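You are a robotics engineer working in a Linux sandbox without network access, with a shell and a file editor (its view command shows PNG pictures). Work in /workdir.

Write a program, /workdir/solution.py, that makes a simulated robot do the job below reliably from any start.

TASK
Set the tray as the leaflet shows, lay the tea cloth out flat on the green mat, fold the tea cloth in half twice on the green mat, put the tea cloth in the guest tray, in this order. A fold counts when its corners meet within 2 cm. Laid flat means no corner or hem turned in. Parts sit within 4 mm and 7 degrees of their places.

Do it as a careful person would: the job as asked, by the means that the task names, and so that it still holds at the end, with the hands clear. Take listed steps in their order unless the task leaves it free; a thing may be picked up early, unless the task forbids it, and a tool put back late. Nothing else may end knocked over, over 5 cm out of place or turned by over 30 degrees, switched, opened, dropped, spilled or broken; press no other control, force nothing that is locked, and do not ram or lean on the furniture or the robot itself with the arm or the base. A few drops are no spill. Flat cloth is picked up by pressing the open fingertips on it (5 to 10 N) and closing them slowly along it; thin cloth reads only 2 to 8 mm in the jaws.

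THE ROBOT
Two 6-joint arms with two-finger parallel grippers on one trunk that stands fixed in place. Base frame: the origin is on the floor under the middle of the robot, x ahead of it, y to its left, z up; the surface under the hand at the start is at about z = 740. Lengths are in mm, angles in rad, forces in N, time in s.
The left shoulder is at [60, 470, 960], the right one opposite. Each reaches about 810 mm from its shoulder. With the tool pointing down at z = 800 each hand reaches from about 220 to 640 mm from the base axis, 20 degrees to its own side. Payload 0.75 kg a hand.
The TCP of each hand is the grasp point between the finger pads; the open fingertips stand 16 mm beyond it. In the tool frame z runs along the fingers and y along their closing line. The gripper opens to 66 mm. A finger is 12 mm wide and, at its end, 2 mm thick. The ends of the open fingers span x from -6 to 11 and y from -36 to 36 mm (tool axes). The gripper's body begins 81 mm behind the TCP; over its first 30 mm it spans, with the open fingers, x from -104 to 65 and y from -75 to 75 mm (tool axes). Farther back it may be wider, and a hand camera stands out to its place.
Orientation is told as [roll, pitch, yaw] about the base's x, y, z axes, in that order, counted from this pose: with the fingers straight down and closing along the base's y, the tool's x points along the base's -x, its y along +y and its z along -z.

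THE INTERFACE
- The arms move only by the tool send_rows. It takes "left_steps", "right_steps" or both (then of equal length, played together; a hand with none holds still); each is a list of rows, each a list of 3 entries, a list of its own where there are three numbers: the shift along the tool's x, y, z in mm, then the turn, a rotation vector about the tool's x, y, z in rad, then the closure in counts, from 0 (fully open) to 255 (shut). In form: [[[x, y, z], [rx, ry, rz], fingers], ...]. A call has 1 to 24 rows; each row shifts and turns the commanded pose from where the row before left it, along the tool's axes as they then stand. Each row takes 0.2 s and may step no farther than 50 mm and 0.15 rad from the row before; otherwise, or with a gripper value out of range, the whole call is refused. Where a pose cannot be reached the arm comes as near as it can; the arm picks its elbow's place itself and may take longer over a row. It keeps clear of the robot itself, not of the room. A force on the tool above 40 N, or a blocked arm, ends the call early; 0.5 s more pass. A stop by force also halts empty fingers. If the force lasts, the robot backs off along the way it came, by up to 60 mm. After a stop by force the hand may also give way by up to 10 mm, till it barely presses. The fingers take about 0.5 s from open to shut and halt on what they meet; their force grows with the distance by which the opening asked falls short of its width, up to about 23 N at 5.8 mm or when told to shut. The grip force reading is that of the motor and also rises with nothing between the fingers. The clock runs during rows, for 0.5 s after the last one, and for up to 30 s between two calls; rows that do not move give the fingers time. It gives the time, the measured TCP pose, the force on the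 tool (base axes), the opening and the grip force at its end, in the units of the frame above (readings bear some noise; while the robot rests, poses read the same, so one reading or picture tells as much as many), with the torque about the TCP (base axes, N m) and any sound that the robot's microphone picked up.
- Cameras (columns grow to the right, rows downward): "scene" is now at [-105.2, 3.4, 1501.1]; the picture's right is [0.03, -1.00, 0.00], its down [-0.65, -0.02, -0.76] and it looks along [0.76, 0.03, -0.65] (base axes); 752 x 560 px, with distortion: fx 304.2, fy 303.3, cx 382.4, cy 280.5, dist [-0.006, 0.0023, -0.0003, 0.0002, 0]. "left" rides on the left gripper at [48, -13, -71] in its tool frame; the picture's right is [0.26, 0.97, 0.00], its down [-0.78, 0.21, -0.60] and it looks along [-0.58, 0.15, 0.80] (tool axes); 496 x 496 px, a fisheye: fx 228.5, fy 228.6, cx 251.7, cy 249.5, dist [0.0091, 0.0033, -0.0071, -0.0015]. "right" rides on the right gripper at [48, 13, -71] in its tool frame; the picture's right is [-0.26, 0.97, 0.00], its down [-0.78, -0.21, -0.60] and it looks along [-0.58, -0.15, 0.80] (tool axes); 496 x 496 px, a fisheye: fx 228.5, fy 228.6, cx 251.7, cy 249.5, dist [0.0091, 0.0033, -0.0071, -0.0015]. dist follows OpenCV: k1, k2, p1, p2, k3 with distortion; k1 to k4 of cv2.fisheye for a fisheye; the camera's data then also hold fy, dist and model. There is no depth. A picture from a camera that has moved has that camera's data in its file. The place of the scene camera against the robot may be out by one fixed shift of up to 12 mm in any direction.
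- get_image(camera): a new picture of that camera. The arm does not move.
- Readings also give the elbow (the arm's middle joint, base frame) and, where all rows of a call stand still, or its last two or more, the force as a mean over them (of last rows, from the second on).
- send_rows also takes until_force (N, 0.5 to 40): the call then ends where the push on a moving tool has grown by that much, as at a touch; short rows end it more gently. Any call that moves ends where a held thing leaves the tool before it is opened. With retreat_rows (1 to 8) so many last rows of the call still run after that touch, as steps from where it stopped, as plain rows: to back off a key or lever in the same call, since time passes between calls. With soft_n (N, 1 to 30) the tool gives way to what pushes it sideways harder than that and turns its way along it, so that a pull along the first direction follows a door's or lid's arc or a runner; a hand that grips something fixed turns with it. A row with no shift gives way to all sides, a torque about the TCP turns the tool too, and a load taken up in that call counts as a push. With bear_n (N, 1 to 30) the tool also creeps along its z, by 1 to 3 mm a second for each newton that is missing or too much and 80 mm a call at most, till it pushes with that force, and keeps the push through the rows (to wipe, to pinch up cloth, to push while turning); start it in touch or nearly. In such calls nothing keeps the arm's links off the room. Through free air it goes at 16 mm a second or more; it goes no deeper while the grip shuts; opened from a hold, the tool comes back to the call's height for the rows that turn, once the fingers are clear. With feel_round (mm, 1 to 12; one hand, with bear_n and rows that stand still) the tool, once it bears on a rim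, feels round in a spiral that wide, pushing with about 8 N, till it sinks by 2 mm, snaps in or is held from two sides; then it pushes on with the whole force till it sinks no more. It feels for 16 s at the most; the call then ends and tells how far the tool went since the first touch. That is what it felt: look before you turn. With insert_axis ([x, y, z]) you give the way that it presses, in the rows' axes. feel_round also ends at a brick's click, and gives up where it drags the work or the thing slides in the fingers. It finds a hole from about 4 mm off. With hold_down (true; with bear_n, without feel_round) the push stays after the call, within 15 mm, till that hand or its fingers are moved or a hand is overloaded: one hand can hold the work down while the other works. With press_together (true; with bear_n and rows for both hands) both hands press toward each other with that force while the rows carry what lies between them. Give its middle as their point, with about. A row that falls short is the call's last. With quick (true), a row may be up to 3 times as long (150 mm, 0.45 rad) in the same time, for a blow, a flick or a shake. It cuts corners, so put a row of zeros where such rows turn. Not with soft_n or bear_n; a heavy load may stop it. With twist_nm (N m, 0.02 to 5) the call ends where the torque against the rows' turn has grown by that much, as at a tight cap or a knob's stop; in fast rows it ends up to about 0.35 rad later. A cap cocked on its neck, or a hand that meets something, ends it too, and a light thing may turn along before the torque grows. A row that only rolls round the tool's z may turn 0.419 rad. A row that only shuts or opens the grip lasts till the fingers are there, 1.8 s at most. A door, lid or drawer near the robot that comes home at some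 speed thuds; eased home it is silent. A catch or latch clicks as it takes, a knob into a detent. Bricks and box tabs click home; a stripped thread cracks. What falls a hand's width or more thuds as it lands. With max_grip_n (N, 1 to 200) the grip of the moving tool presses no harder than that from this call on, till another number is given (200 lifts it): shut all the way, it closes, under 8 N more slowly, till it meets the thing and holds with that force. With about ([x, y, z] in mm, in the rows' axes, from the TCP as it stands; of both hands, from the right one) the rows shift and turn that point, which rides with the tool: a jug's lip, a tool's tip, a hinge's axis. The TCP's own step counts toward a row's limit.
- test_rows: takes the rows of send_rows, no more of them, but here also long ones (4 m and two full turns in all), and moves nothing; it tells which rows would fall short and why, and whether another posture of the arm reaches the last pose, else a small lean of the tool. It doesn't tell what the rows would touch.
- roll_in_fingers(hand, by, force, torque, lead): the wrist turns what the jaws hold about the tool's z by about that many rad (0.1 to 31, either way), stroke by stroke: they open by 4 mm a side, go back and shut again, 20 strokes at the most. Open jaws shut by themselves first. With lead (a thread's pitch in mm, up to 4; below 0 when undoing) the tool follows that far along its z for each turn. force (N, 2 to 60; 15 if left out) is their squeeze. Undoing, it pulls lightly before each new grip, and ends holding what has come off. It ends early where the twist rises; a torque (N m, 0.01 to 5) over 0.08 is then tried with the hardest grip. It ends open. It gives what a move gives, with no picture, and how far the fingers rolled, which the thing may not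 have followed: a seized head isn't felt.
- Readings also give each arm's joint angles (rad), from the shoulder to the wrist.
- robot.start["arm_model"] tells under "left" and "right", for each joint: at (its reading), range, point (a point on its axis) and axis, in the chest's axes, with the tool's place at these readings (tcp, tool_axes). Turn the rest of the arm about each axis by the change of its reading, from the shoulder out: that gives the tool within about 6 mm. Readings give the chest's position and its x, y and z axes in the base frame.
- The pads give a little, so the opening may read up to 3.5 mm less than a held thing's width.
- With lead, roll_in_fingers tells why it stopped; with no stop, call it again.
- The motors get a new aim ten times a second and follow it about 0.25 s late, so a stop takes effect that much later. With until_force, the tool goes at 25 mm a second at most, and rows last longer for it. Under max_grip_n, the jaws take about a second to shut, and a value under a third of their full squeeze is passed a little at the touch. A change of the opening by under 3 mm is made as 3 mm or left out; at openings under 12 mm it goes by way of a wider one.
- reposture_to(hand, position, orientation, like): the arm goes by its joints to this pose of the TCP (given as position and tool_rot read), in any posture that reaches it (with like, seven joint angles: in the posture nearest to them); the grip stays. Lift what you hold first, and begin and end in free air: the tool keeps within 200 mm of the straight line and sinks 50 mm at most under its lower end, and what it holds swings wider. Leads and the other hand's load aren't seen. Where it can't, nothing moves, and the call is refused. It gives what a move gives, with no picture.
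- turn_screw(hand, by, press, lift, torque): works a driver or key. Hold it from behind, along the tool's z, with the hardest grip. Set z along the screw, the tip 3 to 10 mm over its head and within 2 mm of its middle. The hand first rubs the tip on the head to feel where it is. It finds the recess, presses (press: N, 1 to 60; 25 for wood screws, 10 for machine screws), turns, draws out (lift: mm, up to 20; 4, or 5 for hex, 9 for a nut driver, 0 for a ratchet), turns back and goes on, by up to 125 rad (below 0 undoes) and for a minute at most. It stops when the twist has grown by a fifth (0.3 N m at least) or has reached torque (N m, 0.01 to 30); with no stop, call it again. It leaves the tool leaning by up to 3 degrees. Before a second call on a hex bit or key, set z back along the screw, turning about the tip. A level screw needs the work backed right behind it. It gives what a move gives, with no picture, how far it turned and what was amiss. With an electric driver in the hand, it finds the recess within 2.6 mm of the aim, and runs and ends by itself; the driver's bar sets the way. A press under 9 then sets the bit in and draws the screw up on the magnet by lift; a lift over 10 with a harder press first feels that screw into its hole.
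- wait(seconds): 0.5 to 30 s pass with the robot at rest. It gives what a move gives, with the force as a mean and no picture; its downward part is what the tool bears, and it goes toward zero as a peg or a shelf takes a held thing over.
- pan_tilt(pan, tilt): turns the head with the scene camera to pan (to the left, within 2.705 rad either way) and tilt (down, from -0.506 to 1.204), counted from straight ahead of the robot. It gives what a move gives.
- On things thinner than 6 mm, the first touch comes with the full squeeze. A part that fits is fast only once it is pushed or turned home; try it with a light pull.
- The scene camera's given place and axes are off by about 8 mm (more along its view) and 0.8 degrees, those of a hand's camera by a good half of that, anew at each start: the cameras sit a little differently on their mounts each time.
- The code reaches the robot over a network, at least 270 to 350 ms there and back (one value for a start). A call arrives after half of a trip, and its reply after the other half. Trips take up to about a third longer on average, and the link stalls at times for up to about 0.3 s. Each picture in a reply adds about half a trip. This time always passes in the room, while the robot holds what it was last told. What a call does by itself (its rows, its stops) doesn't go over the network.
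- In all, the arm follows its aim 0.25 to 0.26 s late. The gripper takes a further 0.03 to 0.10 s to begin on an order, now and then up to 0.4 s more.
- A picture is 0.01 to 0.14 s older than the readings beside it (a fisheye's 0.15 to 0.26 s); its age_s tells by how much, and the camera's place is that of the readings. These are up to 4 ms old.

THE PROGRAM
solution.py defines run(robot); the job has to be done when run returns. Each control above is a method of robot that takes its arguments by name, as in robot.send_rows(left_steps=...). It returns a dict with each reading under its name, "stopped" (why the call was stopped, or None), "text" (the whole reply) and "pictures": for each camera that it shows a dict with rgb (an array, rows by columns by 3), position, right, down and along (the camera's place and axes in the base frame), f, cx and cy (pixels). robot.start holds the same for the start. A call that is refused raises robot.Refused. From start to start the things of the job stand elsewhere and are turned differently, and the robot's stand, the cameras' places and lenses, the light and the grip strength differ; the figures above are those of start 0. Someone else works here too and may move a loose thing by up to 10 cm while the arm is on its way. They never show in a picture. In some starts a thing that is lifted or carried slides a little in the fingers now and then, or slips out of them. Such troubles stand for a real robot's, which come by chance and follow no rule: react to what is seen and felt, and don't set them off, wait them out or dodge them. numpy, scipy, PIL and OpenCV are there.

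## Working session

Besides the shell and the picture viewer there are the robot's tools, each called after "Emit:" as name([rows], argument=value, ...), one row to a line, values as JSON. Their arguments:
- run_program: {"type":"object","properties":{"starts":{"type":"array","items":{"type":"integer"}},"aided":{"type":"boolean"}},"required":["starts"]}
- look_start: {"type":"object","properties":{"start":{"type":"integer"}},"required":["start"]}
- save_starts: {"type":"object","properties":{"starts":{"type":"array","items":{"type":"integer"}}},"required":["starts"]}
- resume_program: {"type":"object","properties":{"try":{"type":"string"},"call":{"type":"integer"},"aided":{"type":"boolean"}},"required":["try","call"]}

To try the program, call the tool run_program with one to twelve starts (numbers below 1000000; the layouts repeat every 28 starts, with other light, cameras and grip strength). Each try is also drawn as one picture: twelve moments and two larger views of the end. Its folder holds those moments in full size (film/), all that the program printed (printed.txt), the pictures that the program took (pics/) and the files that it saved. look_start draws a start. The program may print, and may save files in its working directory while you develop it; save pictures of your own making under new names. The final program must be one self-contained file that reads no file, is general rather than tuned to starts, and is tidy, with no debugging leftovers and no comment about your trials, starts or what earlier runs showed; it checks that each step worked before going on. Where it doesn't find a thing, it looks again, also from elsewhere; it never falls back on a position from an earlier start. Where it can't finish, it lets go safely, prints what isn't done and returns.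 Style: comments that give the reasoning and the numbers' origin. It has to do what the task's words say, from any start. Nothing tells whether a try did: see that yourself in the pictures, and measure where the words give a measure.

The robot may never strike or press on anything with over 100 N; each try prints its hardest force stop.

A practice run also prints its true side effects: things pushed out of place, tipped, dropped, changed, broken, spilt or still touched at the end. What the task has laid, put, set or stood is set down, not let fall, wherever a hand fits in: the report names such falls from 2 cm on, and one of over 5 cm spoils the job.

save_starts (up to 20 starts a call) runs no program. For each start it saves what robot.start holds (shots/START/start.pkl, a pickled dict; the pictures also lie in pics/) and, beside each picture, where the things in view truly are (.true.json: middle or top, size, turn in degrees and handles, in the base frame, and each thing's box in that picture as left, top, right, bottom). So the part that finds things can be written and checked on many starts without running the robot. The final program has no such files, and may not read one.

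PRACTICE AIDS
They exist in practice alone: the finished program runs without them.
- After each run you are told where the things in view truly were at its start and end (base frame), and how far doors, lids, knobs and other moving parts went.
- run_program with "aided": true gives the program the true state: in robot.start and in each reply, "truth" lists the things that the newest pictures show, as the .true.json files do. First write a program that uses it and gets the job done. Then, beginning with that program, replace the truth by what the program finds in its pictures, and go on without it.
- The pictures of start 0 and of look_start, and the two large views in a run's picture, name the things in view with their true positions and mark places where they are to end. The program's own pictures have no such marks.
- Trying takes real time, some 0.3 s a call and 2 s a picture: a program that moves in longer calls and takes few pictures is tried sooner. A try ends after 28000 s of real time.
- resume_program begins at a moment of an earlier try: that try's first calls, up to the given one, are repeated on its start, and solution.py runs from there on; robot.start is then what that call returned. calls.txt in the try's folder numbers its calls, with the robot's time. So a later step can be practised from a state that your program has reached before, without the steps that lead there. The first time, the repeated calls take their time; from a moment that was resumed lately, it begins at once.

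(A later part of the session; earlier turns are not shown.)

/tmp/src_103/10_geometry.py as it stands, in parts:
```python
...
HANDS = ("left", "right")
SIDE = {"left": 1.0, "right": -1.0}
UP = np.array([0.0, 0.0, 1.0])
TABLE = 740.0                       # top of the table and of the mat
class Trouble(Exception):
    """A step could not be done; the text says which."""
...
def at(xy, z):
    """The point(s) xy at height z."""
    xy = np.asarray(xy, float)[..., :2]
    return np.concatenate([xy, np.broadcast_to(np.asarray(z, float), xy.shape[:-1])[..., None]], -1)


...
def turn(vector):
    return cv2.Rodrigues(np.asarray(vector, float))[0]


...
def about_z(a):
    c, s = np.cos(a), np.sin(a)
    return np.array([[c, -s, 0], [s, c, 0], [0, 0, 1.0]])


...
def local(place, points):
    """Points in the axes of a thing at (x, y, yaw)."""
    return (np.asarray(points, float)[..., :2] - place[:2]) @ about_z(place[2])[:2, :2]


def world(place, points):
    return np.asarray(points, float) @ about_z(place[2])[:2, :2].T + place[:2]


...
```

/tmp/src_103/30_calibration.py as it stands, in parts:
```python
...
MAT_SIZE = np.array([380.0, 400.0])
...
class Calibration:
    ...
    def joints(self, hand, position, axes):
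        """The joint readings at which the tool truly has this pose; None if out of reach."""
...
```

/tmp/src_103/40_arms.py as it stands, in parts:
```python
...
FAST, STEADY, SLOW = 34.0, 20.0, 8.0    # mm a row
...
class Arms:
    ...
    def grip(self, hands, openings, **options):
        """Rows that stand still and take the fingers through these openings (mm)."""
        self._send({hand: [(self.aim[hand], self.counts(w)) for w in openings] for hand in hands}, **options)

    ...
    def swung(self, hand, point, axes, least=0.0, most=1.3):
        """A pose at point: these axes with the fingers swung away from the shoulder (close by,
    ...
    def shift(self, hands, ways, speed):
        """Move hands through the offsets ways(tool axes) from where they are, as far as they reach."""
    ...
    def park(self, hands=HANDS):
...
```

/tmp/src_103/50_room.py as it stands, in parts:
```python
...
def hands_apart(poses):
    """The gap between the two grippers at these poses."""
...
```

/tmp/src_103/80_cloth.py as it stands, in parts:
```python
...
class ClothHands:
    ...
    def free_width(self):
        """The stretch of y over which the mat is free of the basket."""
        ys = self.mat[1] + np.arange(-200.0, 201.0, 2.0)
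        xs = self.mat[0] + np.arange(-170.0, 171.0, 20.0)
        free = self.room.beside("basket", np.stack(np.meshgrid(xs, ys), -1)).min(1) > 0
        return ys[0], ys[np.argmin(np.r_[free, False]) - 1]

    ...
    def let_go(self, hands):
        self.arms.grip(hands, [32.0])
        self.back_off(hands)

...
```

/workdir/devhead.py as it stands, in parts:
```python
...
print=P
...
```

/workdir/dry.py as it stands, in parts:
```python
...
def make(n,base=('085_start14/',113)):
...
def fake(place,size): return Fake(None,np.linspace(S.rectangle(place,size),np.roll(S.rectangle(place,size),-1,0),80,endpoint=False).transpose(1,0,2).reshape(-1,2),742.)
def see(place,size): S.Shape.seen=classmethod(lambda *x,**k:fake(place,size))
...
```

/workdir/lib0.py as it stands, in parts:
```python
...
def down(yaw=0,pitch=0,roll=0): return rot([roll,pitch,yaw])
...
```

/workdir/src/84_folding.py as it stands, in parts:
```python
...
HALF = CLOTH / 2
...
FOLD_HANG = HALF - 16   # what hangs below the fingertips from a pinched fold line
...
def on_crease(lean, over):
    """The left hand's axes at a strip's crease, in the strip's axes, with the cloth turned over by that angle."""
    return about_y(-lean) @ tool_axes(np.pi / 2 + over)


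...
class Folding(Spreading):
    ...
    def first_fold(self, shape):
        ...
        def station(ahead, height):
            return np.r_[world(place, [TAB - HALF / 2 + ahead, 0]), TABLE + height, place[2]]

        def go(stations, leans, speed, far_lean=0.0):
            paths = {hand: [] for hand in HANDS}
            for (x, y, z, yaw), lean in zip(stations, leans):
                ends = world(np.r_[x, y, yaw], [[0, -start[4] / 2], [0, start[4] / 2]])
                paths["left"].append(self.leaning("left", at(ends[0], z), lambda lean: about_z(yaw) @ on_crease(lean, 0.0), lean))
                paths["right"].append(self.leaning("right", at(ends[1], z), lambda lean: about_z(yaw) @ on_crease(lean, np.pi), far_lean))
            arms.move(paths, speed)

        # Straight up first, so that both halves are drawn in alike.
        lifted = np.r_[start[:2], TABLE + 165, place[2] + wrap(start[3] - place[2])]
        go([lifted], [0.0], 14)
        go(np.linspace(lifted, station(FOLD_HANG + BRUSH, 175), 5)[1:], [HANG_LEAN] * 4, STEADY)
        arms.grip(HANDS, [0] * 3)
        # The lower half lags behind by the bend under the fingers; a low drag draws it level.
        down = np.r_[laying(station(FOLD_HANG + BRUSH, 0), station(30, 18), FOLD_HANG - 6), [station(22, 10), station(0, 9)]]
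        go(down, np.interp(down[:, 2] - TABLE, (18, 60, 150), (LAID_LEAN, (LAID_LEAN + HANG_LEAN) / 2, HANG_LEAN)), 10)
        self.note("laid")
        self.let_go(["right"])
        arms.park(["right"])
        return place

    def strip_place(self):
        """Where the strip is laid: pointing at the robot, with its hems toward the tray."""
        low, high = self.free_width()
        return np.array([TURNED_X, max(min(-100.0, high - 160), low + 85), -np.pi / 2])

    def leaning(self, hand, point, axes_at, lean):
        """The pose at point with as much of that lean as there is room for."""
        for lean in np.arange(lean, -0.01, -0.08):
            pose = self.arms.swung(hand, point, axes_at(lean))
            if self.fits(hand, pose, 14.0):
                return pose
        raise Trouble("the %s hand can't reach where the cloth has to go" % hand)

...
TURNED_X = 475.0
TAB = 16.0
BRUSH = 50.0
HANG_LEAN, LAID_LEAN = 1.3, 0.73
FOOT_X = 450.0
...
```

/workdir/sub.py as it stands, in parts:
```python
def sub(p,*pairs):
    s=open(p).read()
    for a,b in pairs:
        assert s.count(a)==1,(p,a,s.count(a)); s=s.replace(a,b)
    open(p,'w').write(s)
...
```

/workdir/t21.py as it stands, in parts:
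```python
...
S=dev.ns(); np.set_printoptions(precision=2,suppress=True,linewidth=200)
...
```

```bash
cd /workdir && cat src/50_room.py && python3 - <<'E'
from sub import *
sub('src/84_folding.py',
('''        def go(stations, leans, speed, far_lean=0.0):
            paths = {hand: [] for hand in HANDS}
            for (x, y, z, yaw), lean in zip(stations, leans):
                ends = world(np.r_[x, y, yaw], [[0, -start[4] / 2], [0, start[4] / 2]])
                paths["left"].append(self.leaning("left", at(ends[0], z), lambda lean: about_z(yaw) @ on_crease(lean, 0.0), lean))
                paths["right"].append(self.leaning("right", at(ends[1], z), lambda lean: about_z(yaw) @ on_crease(lean, np.pi), far_lean))
            arms.move(paths, speed)
''','''        def go(stations, leans, tilts, speed):
            """A hand's lean rolls the crease at its end; if the two differ, the halves come to lie askew.
            So both lean alike, and get their reach from a tilt along the crease."""
            paths = {hand: [] for hand in HANDS}
            for (x, y, z, yaw), lean, tilt in zip(stations, leans, tilts):
                for hand, over in zip(HANDS, (0.0, np.pi)):
                    point = at(world(np.r_[x, y, yaw], [0, -SIDE[hand] * start[4] / 2]), z)
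                    paths[hand].append(arms.swung(hand, point, about_z(yaw) @ turn([tilt, 0, 0]) @ on_crease(lean, over)))
            if not all(paths["left"] + paths["right"]):
                raise Trouble("the hands can't reach where the strip has to go")
            self.paths = paths
            arms.move(paths, speed)
'''),
('''        go([lifted], [0.0], 14)
        go(np.linspace(lifted, station(FOLD_HANG + BRUSH, 175), 5)[1:], [HANG_LEAN] * 4, STEADY)
''','''        go([lifted], [0.0], [0.0], 14)
        shares = np.linspace(0, 1, 5)[1:]
        go(lifted + shares[:, None] * (station(FOLD_HANG + BRUSH, 175) - lifted), HANG_LEAN * shares, CREASE_TILT * shares, STEADY)
'''),
('''        go(down, np.interp(down[:, 2] - TABLE, (18, 60, 150), (LAID_LEAN, (LAID_LEAN + HANG_LEAN) / 2, HANG_LEAN)), 10)
''','''        go(down, np.interp(local(place, down)[:, 0], (TAB - HALF / 2, 110), (LAID_LEAN, HANG_LEAN)), [CREASE_TILT] * len(down), 10)
'''),
('HANG_LEAN, LAID_LEAN = 1.3, 0.73','HANG_LEAN, LAID_LEAN, CREASE_TILT = 0.6, -0.15, 0.45'))
E
cat > t50.py <<'E'
from dry import *
import itertools
def trial(n,**kw):
    S.__dict__.update(kw); J=make(n); a=J.arms; low,high=J.free_width(); flat=np.r_[J.mat[0],(low+high)/2,0]; see(flat,(300,300)); J.see_tips=lambda v,e,w:e
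    if 'Y' in kw and kw['Y']: J.strip_place=lambda:np.array([S.TURNED_X,kw['Y'],-np.pi/2])
    log=[]; mv=a.move
    def move(paths,*x,**k):
        if getattr(J,'paths',None) is paths: log.append([(S.hands_apart([l,r]),l[1][:2,2],r[1][:2,2]) for l,r in zip(paths['left'],paths['right'])])
        return mv(paths,*x,**k)
    a.move=move; a.closure=dict.fromkeys(S.HANDS,0); a.park(); e=''
    try: J.first_fold(fake(flat,(300,300)))
    except S.Trouble as t: e=str(t)
    f=lambda s:'%d L%.2f,%.2f R%.2f,%.2f'%(s[0],*s[1],*s[2])
    print(n,kw,'| turn',[int(s[0]) for s in log[1]] if len(log)>1 else '','|',' | '.join(f(log[2][i]) for i in (0,3,6,-1)) if len(log)>2 else '',e,flush=True)
if __name__=='__main__':
  for h,l,t in ((0.6,-0.15,0.45),(0.6,0,0.45),(0.8,0,0.3),(0.8,0,0.45),(0.6,-0.1,0.6),(0.8,0.1,0.6),(1.0,0.2,0.3)):
    trial(14,HANG_LEAN=h,LAID_LEAN=l,CREASE_TILT=t)
E
python3 t50.py | grep -v "^{"
```

```text
# --------------------------------------------------------------- obstacles

BASKET_SIZE = np.array([184.0, 204.0])
BASKET_ROUNDING = 25.0
BASKET_TOP = TABLE + 30.0
BASKET_FLOOR = TABLE + 5.0
LEAFLET_TOP = TABLE + 270.0
SPARE = {"basket": 6.0}     # known from the scene camera alone, and light enough to be swept away


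# The gripper as boxes in its tool frame, from its silhouettes: the fingers' rails, the block
# on its stalk, the camera, the motor with the wrist.
HAND_BOXES = np.array([[[-38, -77, -112], [30, 77, -64]], [[-116, -30, -138], [-30, 30, -94]],
                       [[28, -28, -112], [66, 28, -55]], [[-42, -42, -235], [46, 42, -110]]]) - TIP
HAND_BODY = np.concatenate([np.stack(np.meshgrid(*(np.linspace(a, b, 2 + int((b - a) / 24)) for a, b in box.T)), -1)
                           .reshape(-1, 3) for box in HAND_BOXES])


def hand_points(opening):
    """Points all over a hand in its tool axes, counted from the fingertips' middle. A finger
    widens from 12 x 2 mm at its end to about 44 x 42 mm at the body."""
    fingers = [[x - TIP[0], s * (opening / 2 + y), -back] for back in (0, 8, 16, 26, 38, 52, 68, 84)
               for x in (max(-1.5 - 0.38 * back, -22), 3.5, min(8.5 + 0.2 * back, 22))
               for y in (0, 2 + back / 2) for s in (-1, 1)]
    return np.concatenate([HAND_BODY, fingers])


def hands_apart(poses):
    """The gap between the two grippers at these poses."""
    if norm(poses[0][0] - poses[1][0]) > 450:
        return 100.0
    gaps = []
    for (position, axes), (other, other_axes) in (poses, poses[::-1]):
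        points = ((position + hand_points(50.0) @ axes.T - other) @ other_axes)[:, None]
        beyond = np.maximum(HAND_BOXES[:, 0] - points, points - HAND_BOXES[:, 1])
        gaps.append((norm(np.maximum(beyond, 0)) + np.minimum(beyond.max(-1), 0)).min())
    return min(*gaps, 100.0)


def beyond_box(points, size, rounding):
    """How far points lie outside a rectangle with rounded corners whose middle is the origin."""
    beyond = abs(points) - size / 2 + rounding
    return norm(np.maximum(beyond, 0)) + np.minimum(beyond.max(-1), 0) - rounding


class Room:
    """What stands on the table, each thing as an upright box with rounded corners."""

    def __init__(self):
        self.things = {}
        self.put("deck", (-130, 0, 0), (600, 1600), 845.0)     # the robot's own, as the hand cameras show it

    def put(self, name, place, size, top, rounding=0.0):
        self.things[name] = np.array(place, float), np.array(size), top, rounding

    def beside(self, name, points):
        """How far points lie outside a thing, seen from above."""
        if name not in self.things:
            return np.full(np.shape(points)[:-1], np.inf)
        place, size, _, rounding = self.things[name]
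        return beyond_box(local(place, points), size, rounding)

    def distance(self, points, skip=()):
        """The least gap between any of the points and any thing."""
        return min((np.maximum(self.beside(name, points) - SPARE.get(name, 0), points[..., 2] - thing[2]).min()
                    for name, thing in self.things.items() if name not in skip), default=np.inf)

    def clearance(self, pose, opening, skip=()):
        """The gap that a hand leaves to the things, and its body to the table."""
        points = pose[0] + hand_points(opening) @ pose[1].T
        return min(self.distance(points, skip), points[:len(HAND_BODY), 2].min() - TABLE)

    def lift(self, points, skip=()):
        """How far points have to rise to pass 10 mm over all that lies within 12 mm of them."""
        return max(np.where(self.beside(name, points) < 12 + SPARE.get(name, 0), thing[2] + 10 - points[:, 2], 0).max()
                   for name, thing in self.things.items() if name not in skip)

    def find_basket(self, scene, tray):
        """Where a box of its size takes in most bamboo and least table. Cloth counts for nothing:
        it may hide the rim, and what it leaves in doubt stays as it was last seen."""
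        plan = Plan(scene, (480, 150), (560, 1000), BASKET_TOP - 6, 2.0)    # its near wall shows as well
        elsewhere = (abs(local(tray, plan.grid)) < TRAY_SIZE / 2 + 30).all(-1) | (self.beside("leaflet", plan.grid) < 0)
        for table in plan.blobs(opened(is_table(plan.image), 5), 20000)[:1]:
            # The floor has bamboo's colour, too.
            elsewhere |= (plan.grid[..., 1] > table[:, 1].max()) | (plan.grid[..., 0] < table[:, 0].min())
        bamboo = opened(is_bamboo(plan.image) & ~elsewhere, 2)
        votes = np.float32(bamboo) - (is_table(plan.image) | is_mat(plan.image) | elsewhere)
        patch = plan.scale * np.moveaxis(np.mgrid[-68:69, -68:69], 0, -1)
        fits = []
        for yaw in np.arange(0, np.pi, np.pi / 90):
            box = beyond_box(local(np.r_[0, 0, yaw], patch), BASKET_SIZE, BASKET_ROUNDING) < 0
            scores = cv2.filter2D(votes, -1, np.float32(box), borderType=cv2.BORDER_CONSTANT)
            if "basket" in self.things:
                last = self.things["basket"][0]
                scores -= np.minimum(8 * norm(plan.grid - last[:2]) + 600 * abs(wrap(yaw - last[2], np.pi)), 300)
            fits.append((scores.max(), np.r_[plan.grid.reshape(-1, 2)[scores.argmax()], yaw]))
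        score, place = max(fits, key=lambda fit: fit[0])
        if score > 300:
            self.put("basket", place, BASKET_SIZE, BASKET_TOP, BASKET_ROUNDING)

    def find_leaflet(self, scene, mat):
        """The leaflet leans back from its foot, which is the near border of the big pale patch."""
        plan = Plan(scene, mat[:2] + [290, 0], (320, 900), TABLE, 2.0)
        for outline in plan.blobs(opened(is_pale(plan.image), 3), 15000)[:1]:
            ys = np.unique(outline[:, 1])
            xs = np.array([outline[outline[:, 1] == y, 0].min() for y in ys])
            half = len(ys) // 2
            slope = np.median((xs[half:2 * half] - xs[:half]) / (ys[half:2 * half] - ys[:half]))
            foot = np.median(xs - slope * ys)
            ends = np.percentile(ys[abs(xs - slope * ys - foot) < 12], [0, 100])
            place = np.array([foot + slope * ends.mean(), ends.mean(), -np.arctan(slope)])
            self.put("leaflet", np.r_[world(place, [90, 0]), place[2]], (180, np.ptp(ends) + 10), LEAFLET_TOP)Traceback (most recent call last):
  File "/workdir/t50.py", line 17, in <module>
    trial(14,HANG_LEAN=h,LAID_LEAN=l,CREASE_TILT=t)
    ~~~~~^^^^^^^^^^^^^^^^^^^^^^^^^^^^^^^^^^^^^^^^^^
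  File "/workdir/t50.py", line 11, in trial
    try: J.first_fold(fake(flat,(300,300)))
         ~~~~~~~~~~~~^^^^^^^^^^^^^^^^^^^^^^
  File "sol", line 2166, in first_fold
  File "sol", line 2151, in pinch_fold_line
  File "sol", line 1712, in pinch
  File "sol", line 714, in grip
  File "/workdir/dry.py", line 21, in send
    a.aim[h],a.closure[h]=s[-1]; q=a.aim[h]; a.q[h]=q+S.sag(h,q); a.opening[h]=(4. if f is tray else 2.3) if a.closure[h]==255 else 66*(1-a.closure[h]/255); a.force[h]=np.array([0,0,8.])
                                                                                      ^
NameError: name 'f' is not defined
```

```bash
cd /workdir && sed -i 's/^from dry import \*/from dry import *\nimport dry; dry.f=1; dry.tray=2/' t50.py && python3 t50.py | grep -v "^{"
```

```text
14 {'HANG_LEAN': 0.6, 'LAID_LEAN': -0.15, 'CREASE_TILT': 0.45} | turn [23, 19, 47, 61] | 58 L0.40,-0.66 R0.38,-0.56 | 60 L0.42,-0.28 R0.46,-0.26 | 60 L0.43,-0.05 R0.48,-0.02 | 36 L0.43,0.15 R0.55,0.24 
14 {'HANG_LEAN': 0.6, 'LAID_LEAN': 0, 'CREASE_TILT': 0.45} | turn [23, 19, 47, 61] | 58 L0.40,-0.66 R0.38,-0.56 | 48 L0.41,-0.34 R0.49,-0.29 | 42 L0.43,-0.16 R0.54,-0.09 | 3 L0.43,-0.00 R0.67,0.18 
14 {'HANG_LEAN': 0.8, 'LAID_LEAN': 0, 'CREASE_TILT': 0.3} | turn [30, 12, 26, 28] | 32 L0.21,-0.74 R0.43,-0.62 | 22 L0.26,-0.45 R0.50,-0.31 | 28 L0.29,-0.21 R0.51,-0.06 | 7 L0.30,-0.00 R0.59,0.23 
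14 {'HANG_LEAN': 0.8, 'LAID_LEAN': 0, 'CREASE_TILT': 0.45} | turn [26, 17, 33, 29] | 29 L0.30,-0.72 R0.46,-0.65 | 32 L0.39,-0.45 R0.53,-0.36 | 30 L0.42,-0.21 R0.57,-0.11 | 3 L0.43,-0.00 R0.67,0.18 the hands would touch each other
14 {'HANG_LEAN': 0.6, 'LAID_LEAN': -0.1, 'CREASE_TILT': 0.6} | turn [22, 33, 50, 62] | 59 L0.49,-0.62 R0.47,-0.56 | 52 L0.54,-0.30 R0.54,-0.30 | 53 L0.56,-0.09 R0.56,-0.09 | 26 L0.56,0.10 R0.65,0.17 
14 {'HANG_LEAN': 0.8, 'LAID_LEAN': 0.1, 'CREASE_TILT': 0.6} | turn [22, 32, 32, 38] |  the hands can't reach where the strip has to go
14 {'HANG_LEAN': 1.0, 'LAID_LEAN': 0.2, 'CREASE_TILT': 0.3} | turn [30, 9, 25, 4] | 4 L0.16,-0.84 R0.49,-0.70 | -6 L0.23,-0.62 R0.60,-0.40 | -5 L0.27,-0.40 R0.64,-0.14 | -17 L0.29,-0.20 R0.74,0.15 the hands would touch each other
```

```bash
cd /workdir && python3 - <<'E'
from sub import *
sub('src/84_folding.py',
('0.6, -0.15, 0.45','0.6, -0.2, 0.45'),
('''        return np.array([TURNED_X, max(min(-100.0, high - 160), low + 85), -np.pi / 2])''',
'''        return np.array([min(TURNED_X, self.mat[0] + MAT_SIZE[0] / 2 - HALF - 2),
                         max(np.clip(high - 160, -130, -100), low + 82), -np.pi / 2])'''))
E
python3 dry.py '(2,23,15,25,8,19,24,7,6,14)' 2>&1 | grep -v "left'" | cut -c1-260
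```

```text
2 [415.  80.] 310 -38.0 [("the hands can't reach where the strip has to go", ['first_fold:2195', 'go:2183']), [[-0.02, 0.66]]]
23 [ 415. -170.] 346 -130.0 [[[0.49, 0.06], [0.42, 0.2]], ("there is no room to grip the hems' corners", ['f2:37', 'second_fold:2280', 'take_corners:2255']), [[-0.01, 0.66]]]
15 [ 415. -120.] 400 -100.0 [[[0.44, 0.19], [0.45, 0.22]], ("there is no room to grip the hems' corners", ['f2:37', 'second_fold:2280', 'take_corners:2255']), [[-0.01, 0.66]]]
25 [ 415. -120.] 374 -106.0 [[[0.45, 0.16], [0.42, 0.2]], ("there is no room to grip the hems' corners", ['f2:37', 'second_fold:2280', 'take_corners:2255']), [[-0.01, 0.66]]]
8 [465. -70.] 326 -104.0 [[[0.46, 0.14], [0.51, 0.26]], [[-0.04, -0.27], [-0.59, 0.32]], [[-0.01, 0.66]]]
19 [465. -70.] 352 -100.0 [[[0.45, 0.16], [0.52, 0.27]], [[-0.0, -0.24], [-0.59, 0.32]], [[-0.01, 0.66]]]
24 [465. -70.] 338 -100.0 [[[0.45, 0.16], [0.52, 0.27]], [[-0.0, -0.24], [-0.59, 0.32]], [[-0.01, 0.66]]]
7 [515. -70.] 400 -100.0 [[[0.45, 0.16], [0.52, 0.27]], [[-0.01, -0.66], [-0.48, 0.4]], [[-0.01, 0.66]]]
6 [465.  30.] 338 -88.0 [[[0.43, 0.21], [0.55, 0.3]], ('the hands would touch each other', ['first_fold:2198', 'park:794']), [[-0.01, 0.66]]]
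14 [465. -70.] 400 -100.0 [[[0.45, 0.16], [0.52, 0.27]], [[-0.0, -0.66], [-0.59, 0.32]], [[-0.01, 0.66]]]
```

```bash
cd /workdir && cat src/60_seeing_parts.py && cat t16.py
```

```text
# ------------------------------------------------------ seeing the tray's parts
# All four parts are round and 56 mm wide. A part's spot is the middle of its underside.

PART_WIDTH = 56.0
ALL_ROUND = np.arange(12) * np.pi / 6       # bearings, counted from the line of sight
NEAR_SIDE = np.pi + np.array([-0.7, -0.35, 0.0, 0.35, 0.7])
FAR_SIDE = np.linspace(-1.6, 1.6, 7)


def greenness(colours):
    return chroma(colours)[0]


def redness(colours):
    return -chroma(colours)[0]


def darkness(colours):
    return -np.log(colours.sum(-1) + 9)


def is_grey(colours):
    a, b = chroma(colours)
    return (abs(a + 0.05) < 0.11) & (a + b > -0.39) & (b < 0) & (colours[..., 0] > 35)


def is_teal(colours):
    a, b = chroma(colours)
    return (a > 0.15) & (a + b > -0.15) & (b < -0.1) & (colours[..., 1] > 45)


def is_red(colours):
    return (redness(colours) > 0.56) & (colours[..., 0] > 25)


# Each of these rates from 0 to 1 how much spots look like one part. see(radius, height, bearings)
# gives the colours round them.

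def like_bowl(see):
    return is_red(see(19, 30)).mean(-1) - is_red(see(37, 30, FAR_SIDE)).mean(-1)


def like_mug(see):
    inside, beyond = see(16, 74), see(35, 74, FAR_SIDE)
    stands_out = abs(np.log((beyond + 3) / (inside.mean(-2, keepdims=True) + 3))).max(-1) > 0.2
    wall = (greenness(see(28, 62, NEAR_SIDE)) > 0.06).mean(-1)
    shaded = is_grey(inside) & (inside[..., 1] < 105)       # the leaflet is as grey, but lighter
    return shaded.mean(-1) * wall * stands_out.mean(-1) * (1 - like_infuser(see))


def like_infuser(see):
    hole, flange = see(12, 49), see(24, 49)
    contrast = darkness(hole).mean(-1, keepdims=True) - darkness(flange)
    return is_pale(hole, -0.36).mean(-1) * (np.clip(contrast / 0.35, 0, 1) * is_grey(flange)).mean(-1) ** 2


def like_lid(see):
    return is_teal(see(18, 12)).mean(-1) - is_teal(see(37, 12)).mean(-1)


class Part:
    """height: of the whole. rim, radius: the height and size of its clearest circle, across which
    `shade` falls outward; wall: how far that shade goes on down its outside. tips, width: where
    the fingertips hold it, and how wide it is there."""

    def __init__(self, name, like, height, rim, radius, shade, wall, tips, width):
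        self.name, self.like, self.height = name, like, height
        self.rim, self.radius, self.shade, self.wall = rim, radius, shade, wall
        self.tips, self.width, self.span = tips, width, min(width + 24, FULL_OPEN)

    def find(self, view, spots):
        """The one of these spots at which the picture shows this part, or None."""
        sight = bearing(spots - view.position)

        def see(radius, height, bearings=ALL_ROUND):
            return view.colours(spots[:, None] + at(radius * heading(sight[:, None] + bearings), height))

        rating = self.like(see)
        if not len(spots) or rating.max() < 0.6:
            return None
        near = (norm(spots - spots[rating.argmax()]) < 20) & (rating > 0.85 * rating.max())
        return spots[near].mean(0)

    def measure(self, view, spot, rise=1.0, lean=0.02):
        """The spot made exact by the rim in a close picture, and how far the part leans; None if no
        such rim is there. rise and lean say how far it may be from standing upright at the height given."""
        outward = heading(np.arange(72) * np.pi / 36)

        def falls(rim, steps):
            """How much the shade falls outward at so many mm from the rim; nil where a finger hides it."""
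            rim = rim - self.wall * UP * (((view.position - rim)[..., :2] * outward).sum(-1, keepdims=True) > 0)
            outer, inner = (view.colours(rim + at((steps + s) * outward, 0.0)) for s in (1.0, -1.0))
            return (self.shade(inner) - self.shade(outer)) * (outer.max(-1) > 30)

        ring = spot + at(self.radius * outward, self.rim)
        shifts = at(np.mgrid[-15:16:1.5, -15:16:1.5].reshape(2, -1).T, 0.0)
        # x, y, z and the two slopes of the rim, and how far each may be from what was given.
        fit = np.r_[shifts[np.clip(falls(ring + shifts[:, None], 0.0), -0.1, 0.2).sum(1).argmax()], 0, 0]
        spread = np.array([50, 50, rise, lean, lean])
        for reach in (3.5, 3.0, 2.0, 2.0):
            rim = ring + fit[:3] + self.radius * (outward @ fit[3:])[:, None] * UP
            steps = np.arange(-reach, reach + 0.1, 0.25)
            fall = falls(rim, steps[:, None, None])
            weight = np.clip(fall - 0.6 * fall.max(0), 0, None) + 1e-9
            miss = steps @ weight / weight.sum(0)
            # A rim that is higher shows farther from the camera on this level.
            slant = ((rim - view.position)[:, :2] * outward).sum(1) / (view.position[2] - rim[:, 2])
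            levers = np.c_[outward, slant, self.radius * slant[:, None] * outward] * spread
            change = np.zeros(5)
            for _ in range(6):
                left = miss - levers @ change
                # Neighbouring points share their errors, so each counts for little.
                weight = (fall.max(0) > 0.06) / (1 + (left / 0.5) ** 2) / 3
                change = np.linalg.solve(levers.T * weight @ levers + np.eye(5), levers.T * weight @ miss - fit / spread)
            fit += change * spread
        self.inliers = ((abs(left) < 0.7) & (weight > 0)).sum()
        return (spot + fit[:3], norm(fit[3:])) if self.inliers > 30 else None


BOWL = Part("drip bowl", like_bowl, 30.0, 30.0, 25.0, darkness, 0.0, 15.0, 56.0)
MUG = Part("tea mug", like_mug, 74.0, 74.0, 25.5, redness, 0.0, 50.0, 56.0)
INFUSER = Part("tea infuser", like_infuser, 49.0, 49.0, 19.5, darkness, 0.0, 39.0, 56.0)
LID = Part("mug lid", like_lid, 28.0, 12.0, 28.0, greenness, 6.0, 14.5, 16.0)
PARTS = (BOWL, MUG, INFUSER, LID)       # in the leaflet's order
"t16.py run starts: measure offline on logged pictures"
import sys; from tools import *
import dev
S=dev.ns(); exec(sys.argv[3] if len(sys.argv)>3 else ''); np.set_printoptions(precision=1,suppress=True,linewidth=200)
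byname={p.name:p for p in S.PARTS}
import os
for s in sys.argv[2].split(','):
    run=f'{sys.argv[1]}_start{s}/'; V,c,_=views(run,S); L=load(run); m=[w.truth['green mat']['top'] for w in V.values() if 'green mat' in w.truth][0]; n=0
    for i,v in V.items():
        if 'guess' not in L[i][1]: continue
        part=byname[L[i][1]['survey']]; t=v.truth[part.name]; C=np.array(t['centre'],float); C[:2]=S.world(c.value['mat'],C[:2]-m[:2]); C[2]-=part.height/2
        n+=1
        if n>9: break
        o=[]
        for loose in (False,True):
            r=part.measure(v,C+[6,-5,3*loose],loose); o+=['None' if r is None else '%s %.0f'%(r[0]-C,np.degrees(r[1])),part.inliers]
        print(s,i,part.name[-6:],C,t['tilt'],*o,sep=' | ')
```

```bash
cd /workdir && cat src/65_setting.py
```

```text
# -------------------------------------------------------- setting the tray
# The parts stand on the left and the tray on the right, and neither hand reaches both. So the
# left hand sets each part on the mat, and the right hand takes it from there.

# In the tray's axes, as the hand cameras show them. Each leaves its part 1.3 mm of play.
RECESS = {BOWL: np.array([100.0, 48.5]), MUG: np.array([100.0, -48.5])}
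RECESS_DEPTH = 6.0          # down to the tray's floor
# What a part goes into, and how deep.
RESTS_IN = {INFUSER: (MUG, 40.0), LID: (INFUSER, 6.0)}
TWISTS = (0.0, 0.3, -0.3, 0.6, -0.6, 0.9, -0.9, 1.25, -1.25, 1.6, -1.6)
NUDGES = np.concatenate([np.zeros((1, 2)), 1.7 * heading(np.arange(6) * np.pi / 3),
                         3.2 * heading(np.arange(10) * np.pi / 5)])


class Setting:

    def __init__(self, arms, room):
        self.arms, self.room = arms, room
        self.mat, self.tray = arms.calibration.value["mat"], arms.calibration.value["tray"]
        self.spots = {}         # where each part was last seen
        self.done = []          # the parts that sit in their places
        self.in_vain = []       # spots that looked like a part from afar only
        self.way_back = []      # the poses by which a held part has come

    # ---- finding them

    def note(self, part, spot):
        self.spots[part] = spot
        self.room.put(part.name, at(spot, 0.0), (PART_WIDTH + 2,) * 2, spot[2] + part.height, PART_WIDTH / 2)

    def forget(self, part):
        self.spots.pop(part, None)
        self.room.things.pop(part.name, None)

    def look_round(self, view, centre, size):
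        """Note the loose parts that a picture shows in that area. Returns them."""
        spots = Plan(view, centre, size, TABLE, 4.0).grid.reshape(-1, 2)
        spots = spots[self.room.beside("leaflet", spots) > 20]
        for spot in self.in_vain + [self.spots[part] for part in self.done]:
            spots = spots[norm(spots - spot[:2]) > 25]
        spots = at(spots, np.where(self.room.beside("tray", spots) < 0, TRAY_FLOOR, TABLE))
        found = {part: part.find(view, spots) for part in PARTS if part not in self.done}
        found = {part: spot for part, spot in found.items() if spot is not None}
        for part, spot in found.items():
            self.note(part, spot)
        return found

    def follow_tray(self, view):
        """The parts that sit in the tray have moved with it."""
        before = self.tray.copy()
        self.arms.calibration.follow_tray(view)
        self.room.put("tray", self.tray, TRAY_SIZE, TRAY_TOP)
        for part in self.done:
            self.note(part, at(world(self.tray, local(before, self.spots[part])), self.spots[part][2]))

    def survey(self, wanted):
        self.arms.park()
        scene = self.arms.look("scene")
        self.follow_tray(scene)
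        self.room.find_leaflet(scene, self.mat)
        self.room.find_basket(scene, self.tray)
        if wanted in self.look_round(scene, (530, 0), (620, 1300)):
            return
        # Something may hide it from the head, so the hands look from above.
        for hand, x, y in (("left", 450, 250), ("left", 480, 450), ("left", 420, 50), ("right", 420, -120), ("right", 480, -380)):
            pose = self.arms.reaching(hand, np.array([x, y, 920.0]), 0.0, 0.3)
            if pose and self.room.clearance(pose, FULL_OPEN) > 20:
                self.arms.move({hand: pose}, opening=FULL_OPEN)
                self.arms.grip([hand], [FULL_OPEN])
                found = self.look_round(self.arms.look(hand), (x + 80, y), (500, 400))
                self.arms.park([hand])
                if wanted in found:
                    return
        self.forget(wanted)
        raise Trouble("the %s was not found standing upright" % wanted.name)

    # ---- planning

    def holding(self, hand, part, spot, tilt, margin, skip=()):
        """A pose in which the hand holds a part at that spot, or None. The tilt is about the
        closing line, so the pads stay parallel to the part's wall."""
        for twist in TWISTS:
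            axes = tool_axes(bearing(spot - SHOULDER[hand]) + twist, tilt)
            pose = spot + (part.tips + 8) * UP + 8 * axes[:, 2], axes
            if self.arms.reaches(hand, pose) and self.arms.joints(hand, (pose[0] + 45 * UP, axes)) is not None \
                    and self.room.clearance(pose, part.span, [part.name, *skip]) > margin:
                return pose
        return None

    def plan(self, hand, part, goal, skip=()):
        """The poses at which to take a part and to set it at goal, equally tilted; or None."""
        for margin in (12, 6, 2):
            for tilt in np.arange(0, 0.9, 0.04):
                there = self.holding(hand, part, goal, tilt, margin, skip)
                here = there and self.holding(hand, part, self.spots[part], tilt, margin, ["tray"])
                if here:
                    return here, there
        return None

    def relay_spot(self, part):
        """A free spot on the mat that both hands reach, as far to the left as the right one does upright."""
        spots = at(np.mgrid[340:500:20, -200:40:20].reshape(2, -1).T, TABLE)
        for spot in sorted(spots, key=lambda spot: norm(spot[:2] - [400, -30])):
            if (abs(local(self.mat, spot)) < MAT_SIZE / 2 - 30).all() and self.room.distance(spot, [part.name]) > 75:
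                return spot
        raise Trouble("there is no room on the mat for the %s" % part.name)

    def route(self, hand, part, start, end):
        """Poses between two that keep a held part as low as the things on the way allow:
        if it slips, it lands on its foot."""
        foot = (self.spots[part] + at(PART_WIDTH / 2 * heading(ALL_ROUND), 0.0) - start[0]) @ start[1]
        points = np.concatenate([hand_points(part.width), foot])
        line = (end[0] - start[0])[:2]
        routes = []
        for share, aside in [(0.5, 0)] + [(s, a) for s in (0.15, 0.4, 0.7) for a in (-150, -100, -50, 50, 100, 150)]:
            corners = np.array([start[0][:2], start[0][:2] + share * line + aside * left_of(unit(line)), end[0][:2]])
            run = np.r_[0, np.cumsum(norm(np.diff(corners, axis=0)))]
            steps = np.linspace(0, run[-1], 2 + int(run[-1] / 22))
            poses = [(at([np.interp(step, run, c) for c in corners.T], start[0][2] + 10),
                      about_z(step / (run[-1] + 1e-9) * wrap(yaw_of(end[1]) - yaw_of(start[1]))) @ start[1]) for step in steps]
            lifts = np.array([self.room.lift(point + points @ axes.T, [part.name]) for point, axes in poses])
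            lifts = np.max([lifts, np.r_[lifts[1:], 0], np.r_[0, lifts[:-1]]], 0)
            path = [self.arms.swung(hand, point + lift * UP, axes, most=0.25) for (point, axes), lift in zip(poses, lifts)]
            if all(path):
                routes.append((run[-1] + lifts.sum() / 2 + 2 * lifts.max(), path))
        if not routes:
            raise Trouble("there is no way for the %s" % part.name)
        return min(routes, key=lambda route: route[0])[1]

    # ---- moving them

    def hover(self, hand, pose, top):
        """Look down from just above a pose, at something whose top is so high."""
        arms, (point, axes) = self.arms, pose
        poses = [arms.swung(hand, at(point, z), axes) for z in (max(top + 30, 880.0), top + 30)]
        if norm((arms.pose(hand)[0] - point)[:2]) < 20:
            poses = poses[1:]
        elif arms.pose(hand)[0][2] < 870:
            poses.insert(0, arms.swung(hand, at(arms.pose(hand)[0], 880.0), arms.pose(hand)[1]))
        if not poses[-1]:
            raise Trouble("the %s hand can't reach %s" % (hand, point.round()))
        arms.move({hand: [pose for pose in poses if pose]}, opening=FULL_OPEN)
        arms.grip([hand], [FULL_OPEN])
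        return arms.look(hand)

    def take(self, hand, part, goal, skip=()):
        """Grip a part so that it can be set at goal. Returns the pose for that."""
        arms = self.arms
        for _ in range(3):
            poses = self.plan(hand, part, goal, skip)
            if poses is None:
                raise Trouble("the %s is out of reach" % part.name)
            believed = self.spots[part]
            view = self.hover(hand, poses[0], believed[2] + part.height)
            found = part.measure(view, believed)
            if found:
                break
            # It may have been moved meanwhile.
            if part not in self.look_round(view, believed, (300, 300)):
                raise Trouble("the %s is not where it was" % part.name)
        else:
            self.in_vain.append(believed)
            raise Trouble("the %s's rim is not to be seen" % part.name)
        spot = found[0]
        self.note(part, spot)
        point, axes = arms.swung(hand, poses[0][0] + spot - believed, poses[0][1], most=0.1) or poses[0]
        # First a little way only: a fingertip that meets the rim then presses lightly.
        over = spot[2] + part.height
        arms.move({hand: (at(point, over + 5), axes)}, 14, opening=part.span)
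        arms.centre({hand: point})
        arms.move({hand: (at(point, max(over - 6, point[2])), axes)}, SLOW)
        if arms.pose(hand)[0][2] > over - 1.5:
            raise Trouble("a finger has met the %s's rim" % part.name)
        if over - 7 > point[2]:
            arms.move({hand: (point, axes)}, SLOW)
        self.way_back = [(point, axes)]
        arms.grip([hand], [part.width + 2, 0])
        self.check_grip(hand, part)
        return poses[1]

    def check_grip(self, hand, part):
        if not -7 < self.arms.opening[hand] - part.width < 3:
            raise Trouble("the %s is not in the %s hand" % (part.name, hand))

    def in_hand(self, hand, part, held):
        """A part's spot in the tool's axes as the hand camera shows it; None if it doesn't."""
        self.arms.grip([hand], [0])
        point, axes = self.arms.pose(hand)
        found = part.measure(self.arms.look(hand), point + axes @ held, rise=6.0)
        return found and (found[0] - point) @ axes

    def carry(self, hand, part, end):
        """Bring a part just gripped over the pose `end`. Returns its spot in the tool's axes."""
        point, axes = start = self.arms.pose(hand)
        held = (self.spots[part] - point) @ axes * [1, 0, 1]    # the jaws have centred it
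        before = self.in_hand(hand, part, held)
        path = self.route(hand, part, start, end)
        self.way_back += path
        self.arms.move({hand: path[0]}, SLOW)
        self.check_grip(hand, part)
        self.arms.move({hand: path[1:]}, STEADY)
        self.check_grip(hand, part)
        # It may have slid in the fingers. So close, the rim is measured with a bias; the change has none.
        after = self.in_hand(hand, part, held)
        if before is not None and after is not None and norm(after - before) > 1.5:
            held += (after - before) * [1, 0, 1]
        return held

    def release(self, hand, part, spot):
        """Open, and rise till the hand camera has the part in view."""
        self.arms.grip([hand], [part.span])
        self.way_back = []
        self.note(part, spot)
        point, axes = self.arms.pose(hand)
        self.arms.shift([hand], lambda axes: [(spot[2] + part.height + rise - point[2]) * UP for rise in (5, 30)], 12)

    def relay(self, hand, part):
        spot = self.relay_spot(part)
        _, axes = end = self.take(hand, part, spot)
        held = self.carry(hand, part, end)
        self.arms.move({hand: (spot - axes @ held - 1.5 * UP, axes)}, 5, free=False)
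        self.release(hand, part, spot)

    def seat_of(self, part):
        """The spot at which a part belongs, how deep it sinks in there, and the things under it."""
        if part in RECESS:
            return at(world(self.tray, RECESS[part]), TRAY_FLOOR), RECESS_DEPTH, ["tray"]
        below, depth = RESTS_IN[part]
        return self.spots[below] + (below.height - depth) * UP, depth, ["tray", MUG.name, INFUSER.name]

    def sits(self, part, view):
        """Whether a picture shows a part in its place. Left on a recess's edge, it is 3 mm too
        high at least, and leans by 9 degrees."""
        self.follow_tray(view)
        goal = self.seat_of(part)[0]
        found = part.measure(view, goal, rise=6.0, lean=0.2)
        if found and norm((found[0] - goal)[:2]) < 3.5 and found[0][2] - goal[2] < 2 and found[1] < 0.08:
            self.note(part, at(found[0], goal[2]))
            return True
        return False

    def seat(self, part, pose):
        """Set a part in its place, where the hand will have that pose. Returns whether it sits."""
        arms, hand = self.arms, "right"
        goal, depth, below = self.seat_of(part)
        self.follow_tray(self.hover(hand, pose, max(goal[2] + depth, TRAY_TOP + 30)))
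        goal = self.seat_of(part)[0]
        _, axes = end = self.take(hand, part, goal, below)
        held = self.carry(hand, part, end)

        def lower(xy, height, **options):
            """Take the part's underside to that height over its seat. Returns how far it stays above that."""
            arms.move({hand: (at(xy, goal[2] + height) - axes @ held, axes)}, 4, **options)
            point, turned = arms.pose(hand)
            return (point + turned @ held)[2] - goal[2] - height

        # Sliding it in under load would shift the tray, so it is lifted between the tries.
        for nudge in NUDGES[:TRIES]:
            xy = goal[:2] + nudge
            if nudge.any():
                lower(xy, depth + 8)
            lower(xy, depth + 2.5)
            arms.centre({hand: xy}, held, 0.4)
            if lower(xy, depth - 6, free=False) < 3:
                break
            self.check_grip(hand, part)
        else:
            raise Trouble("the %s would not go into its place" % part.name)
        if depth > 8:
            lower(xy, 0.0, free=False)
        self.release(hand, part, goal)
        arms.grip([hand], [FULL_OPEN])
        return self.sits(part, arms.look(hand))

    def recover(self, trouble):
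        """Take a part that is still held back the way it came, and free the hands."""
        print("trying again:", trouble)
        arms = self.arms
        for hand in HANDS:
            if self.way_back and arms.closure[hand] == 255 and arms.opening[hand] > 8:
                here = np.argmin([norm((point - arms.pose(hand)[0])[:2]) for point, _ in self.way_back[::-1]])
                with suppress(Trouble):
                    arms.move({hand: self.way_back[::-1][here:]}, 12, free=False)
            with suppress(Trouble):
                arms.grip([hand], [FULL_OPEN])
                if arms.pose(hand)[0][2] < 860:
                    arms.shift([hand], lambda axes: [60 * UP], 12)
        self.way_back = []

    def step(self, part):
        """Look, and bring a part one step nearer to its place. Returns whether it sits there."""
        self.survey(part)
        goal, _, below = self.seat_of(part)
        poses = self.plan("right", part, goal, below)
        if poses and part in RECESS and self.room.beside("tray", self.spots[part]) < 0:
            self.relay("right", part)       # it may lean there, and would keep that in the fingers
        elif poses:
            return self.seat(part, poses[1])
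        else:
            # If others stand in its way, the nearest of them goes to the mat first.
            loose = sorted((p for p in self.spots if p not in self.done), key=lambda p: norm(self.spots[p] - self.spots[part]))
            self.relay("left", next((p for p in loose if self.plan("left", p, self.relay_spot(p))), part))
        return False

    def set_tray(self):
        for part in PARTS:
            for _ in range(9):
                try:
                    if self.step(part):
                        self.done.append(part)
                        break
                except Trouble as trouble:
                    self.recover(trouble)
            else:
                raise Trouble("the %s is not in its place" % part.name)


TRIES = 17
```

```bash
cd /workdir && python3 - <<'E'
from sub import *
sub('src/84_folding.py',
('self.mat[0] + MAT_SIZE[0] / 2 - HALF - 2','self.mat[0] + 50'),
('''        self.let_go(["right"])
        arms.park(["right"])
        return place''','''        arms.grip(["right"], [32.0])
        arms.shift(["right"], lambda axes: (14 * UP, [0, -25, 60], [0, -130, 130]), 14)
        arms.park(["right"])
        return place'''))
E
python3 dry.py '(2,23,15,25,6,0,9)' 2>&1 | grep -v "left'" | cut -c1-260
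python3 - <<'E' 2>&1 | grep -v "^{"
from t50 import *
for Y in (-38,-50,-60): trial(2,Y=Y)
J=make(2); a=J.arms
for t in (.45,.6,.75,.9):
  for l in (-.2,-.4,-.6):
    R=S.about_z(-np.pi/2)@S.turn([t,0,0])@S.on_crease(l,np.pi); print(t,l,R[:2,2].round(2),a.joints('right',(np.array([598,21,749.]),R)))
E
```

```text
2 [415.  80.] 310 -38.0 [("the hands can't reach where the strip has to go", ['first_fold:2195', 'go:2183']), [[-0.02, 0.66]]]
23 [ 415. -170.] 346 -130.0 [("there is no room to grip the hems' corners", ['f2:37', 'second_fold:2281', 'take_corners:2256']), [[-0.01, 0.66]]]
15 [ 415. -120.] 400 -100.0 [("there is no room to grip the hems' corners", ['f2:37', 'second_fold:2281', 'take_corners:2256']), [[-0.01, 0.66]]]
25 [ 415. -120.] 374 -106.0 [("there is no room to grip the hems' corners", ['f2:37', 'second_fold:2281', 'take_corners:2256']), [[-0.01, 0.66]]]
6 [465.  30.] 338 -88.0 [[[-0.0, -0.66], [-0.57, 0.34]], [[-0.01, 0.66]]]
0 [465.  30.] 388 -88.0 [[[-0.0, -0.66], [-0.57, 0.34]], [[-0.01, 0.66]]]
9 [465.  30.] 394 -88.0 [[[-0.0, -0.66], [-0.57, 0.34]], [[-0.01, 0.66]]]
2 {'Y': -38} | turn [24, 18, 35, 13] |  the hands can't reach where the strip has to go
2 {'Y': -50} | turn [23, 19, 37, 23] |  the hands can't reach where the strip has to go
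2 {'Y': -60} | turn [23, 18, 40, 28] |  the hands can't reach where the strip has to go
0.45 -0.2 [0.43 0.2 ] None
0.45 -0.4 [0.4  0.39] None
0.45 -0.6 [0.36 0.56] None
0.6 -0.2 [0.55 0.2 ] None
0.6 -0.4 [0.52 0.39] None
0.6 -0.6 [0.47 0.56] None
0.75 -0.2 [0.67 0.2 ] None
0.75 -0.4 [0.63 0.39] None
0.75 -0.6 [0.56 0.56] None
0.9 -0.2 [0.77 0.2 ] None
0.9 -0.4 [0.72 0.39] [ 0.82  1.17  0.94 -1.23  0.28 -1.4 ]
0.9 -0.6 [0.65 0.56] None
```

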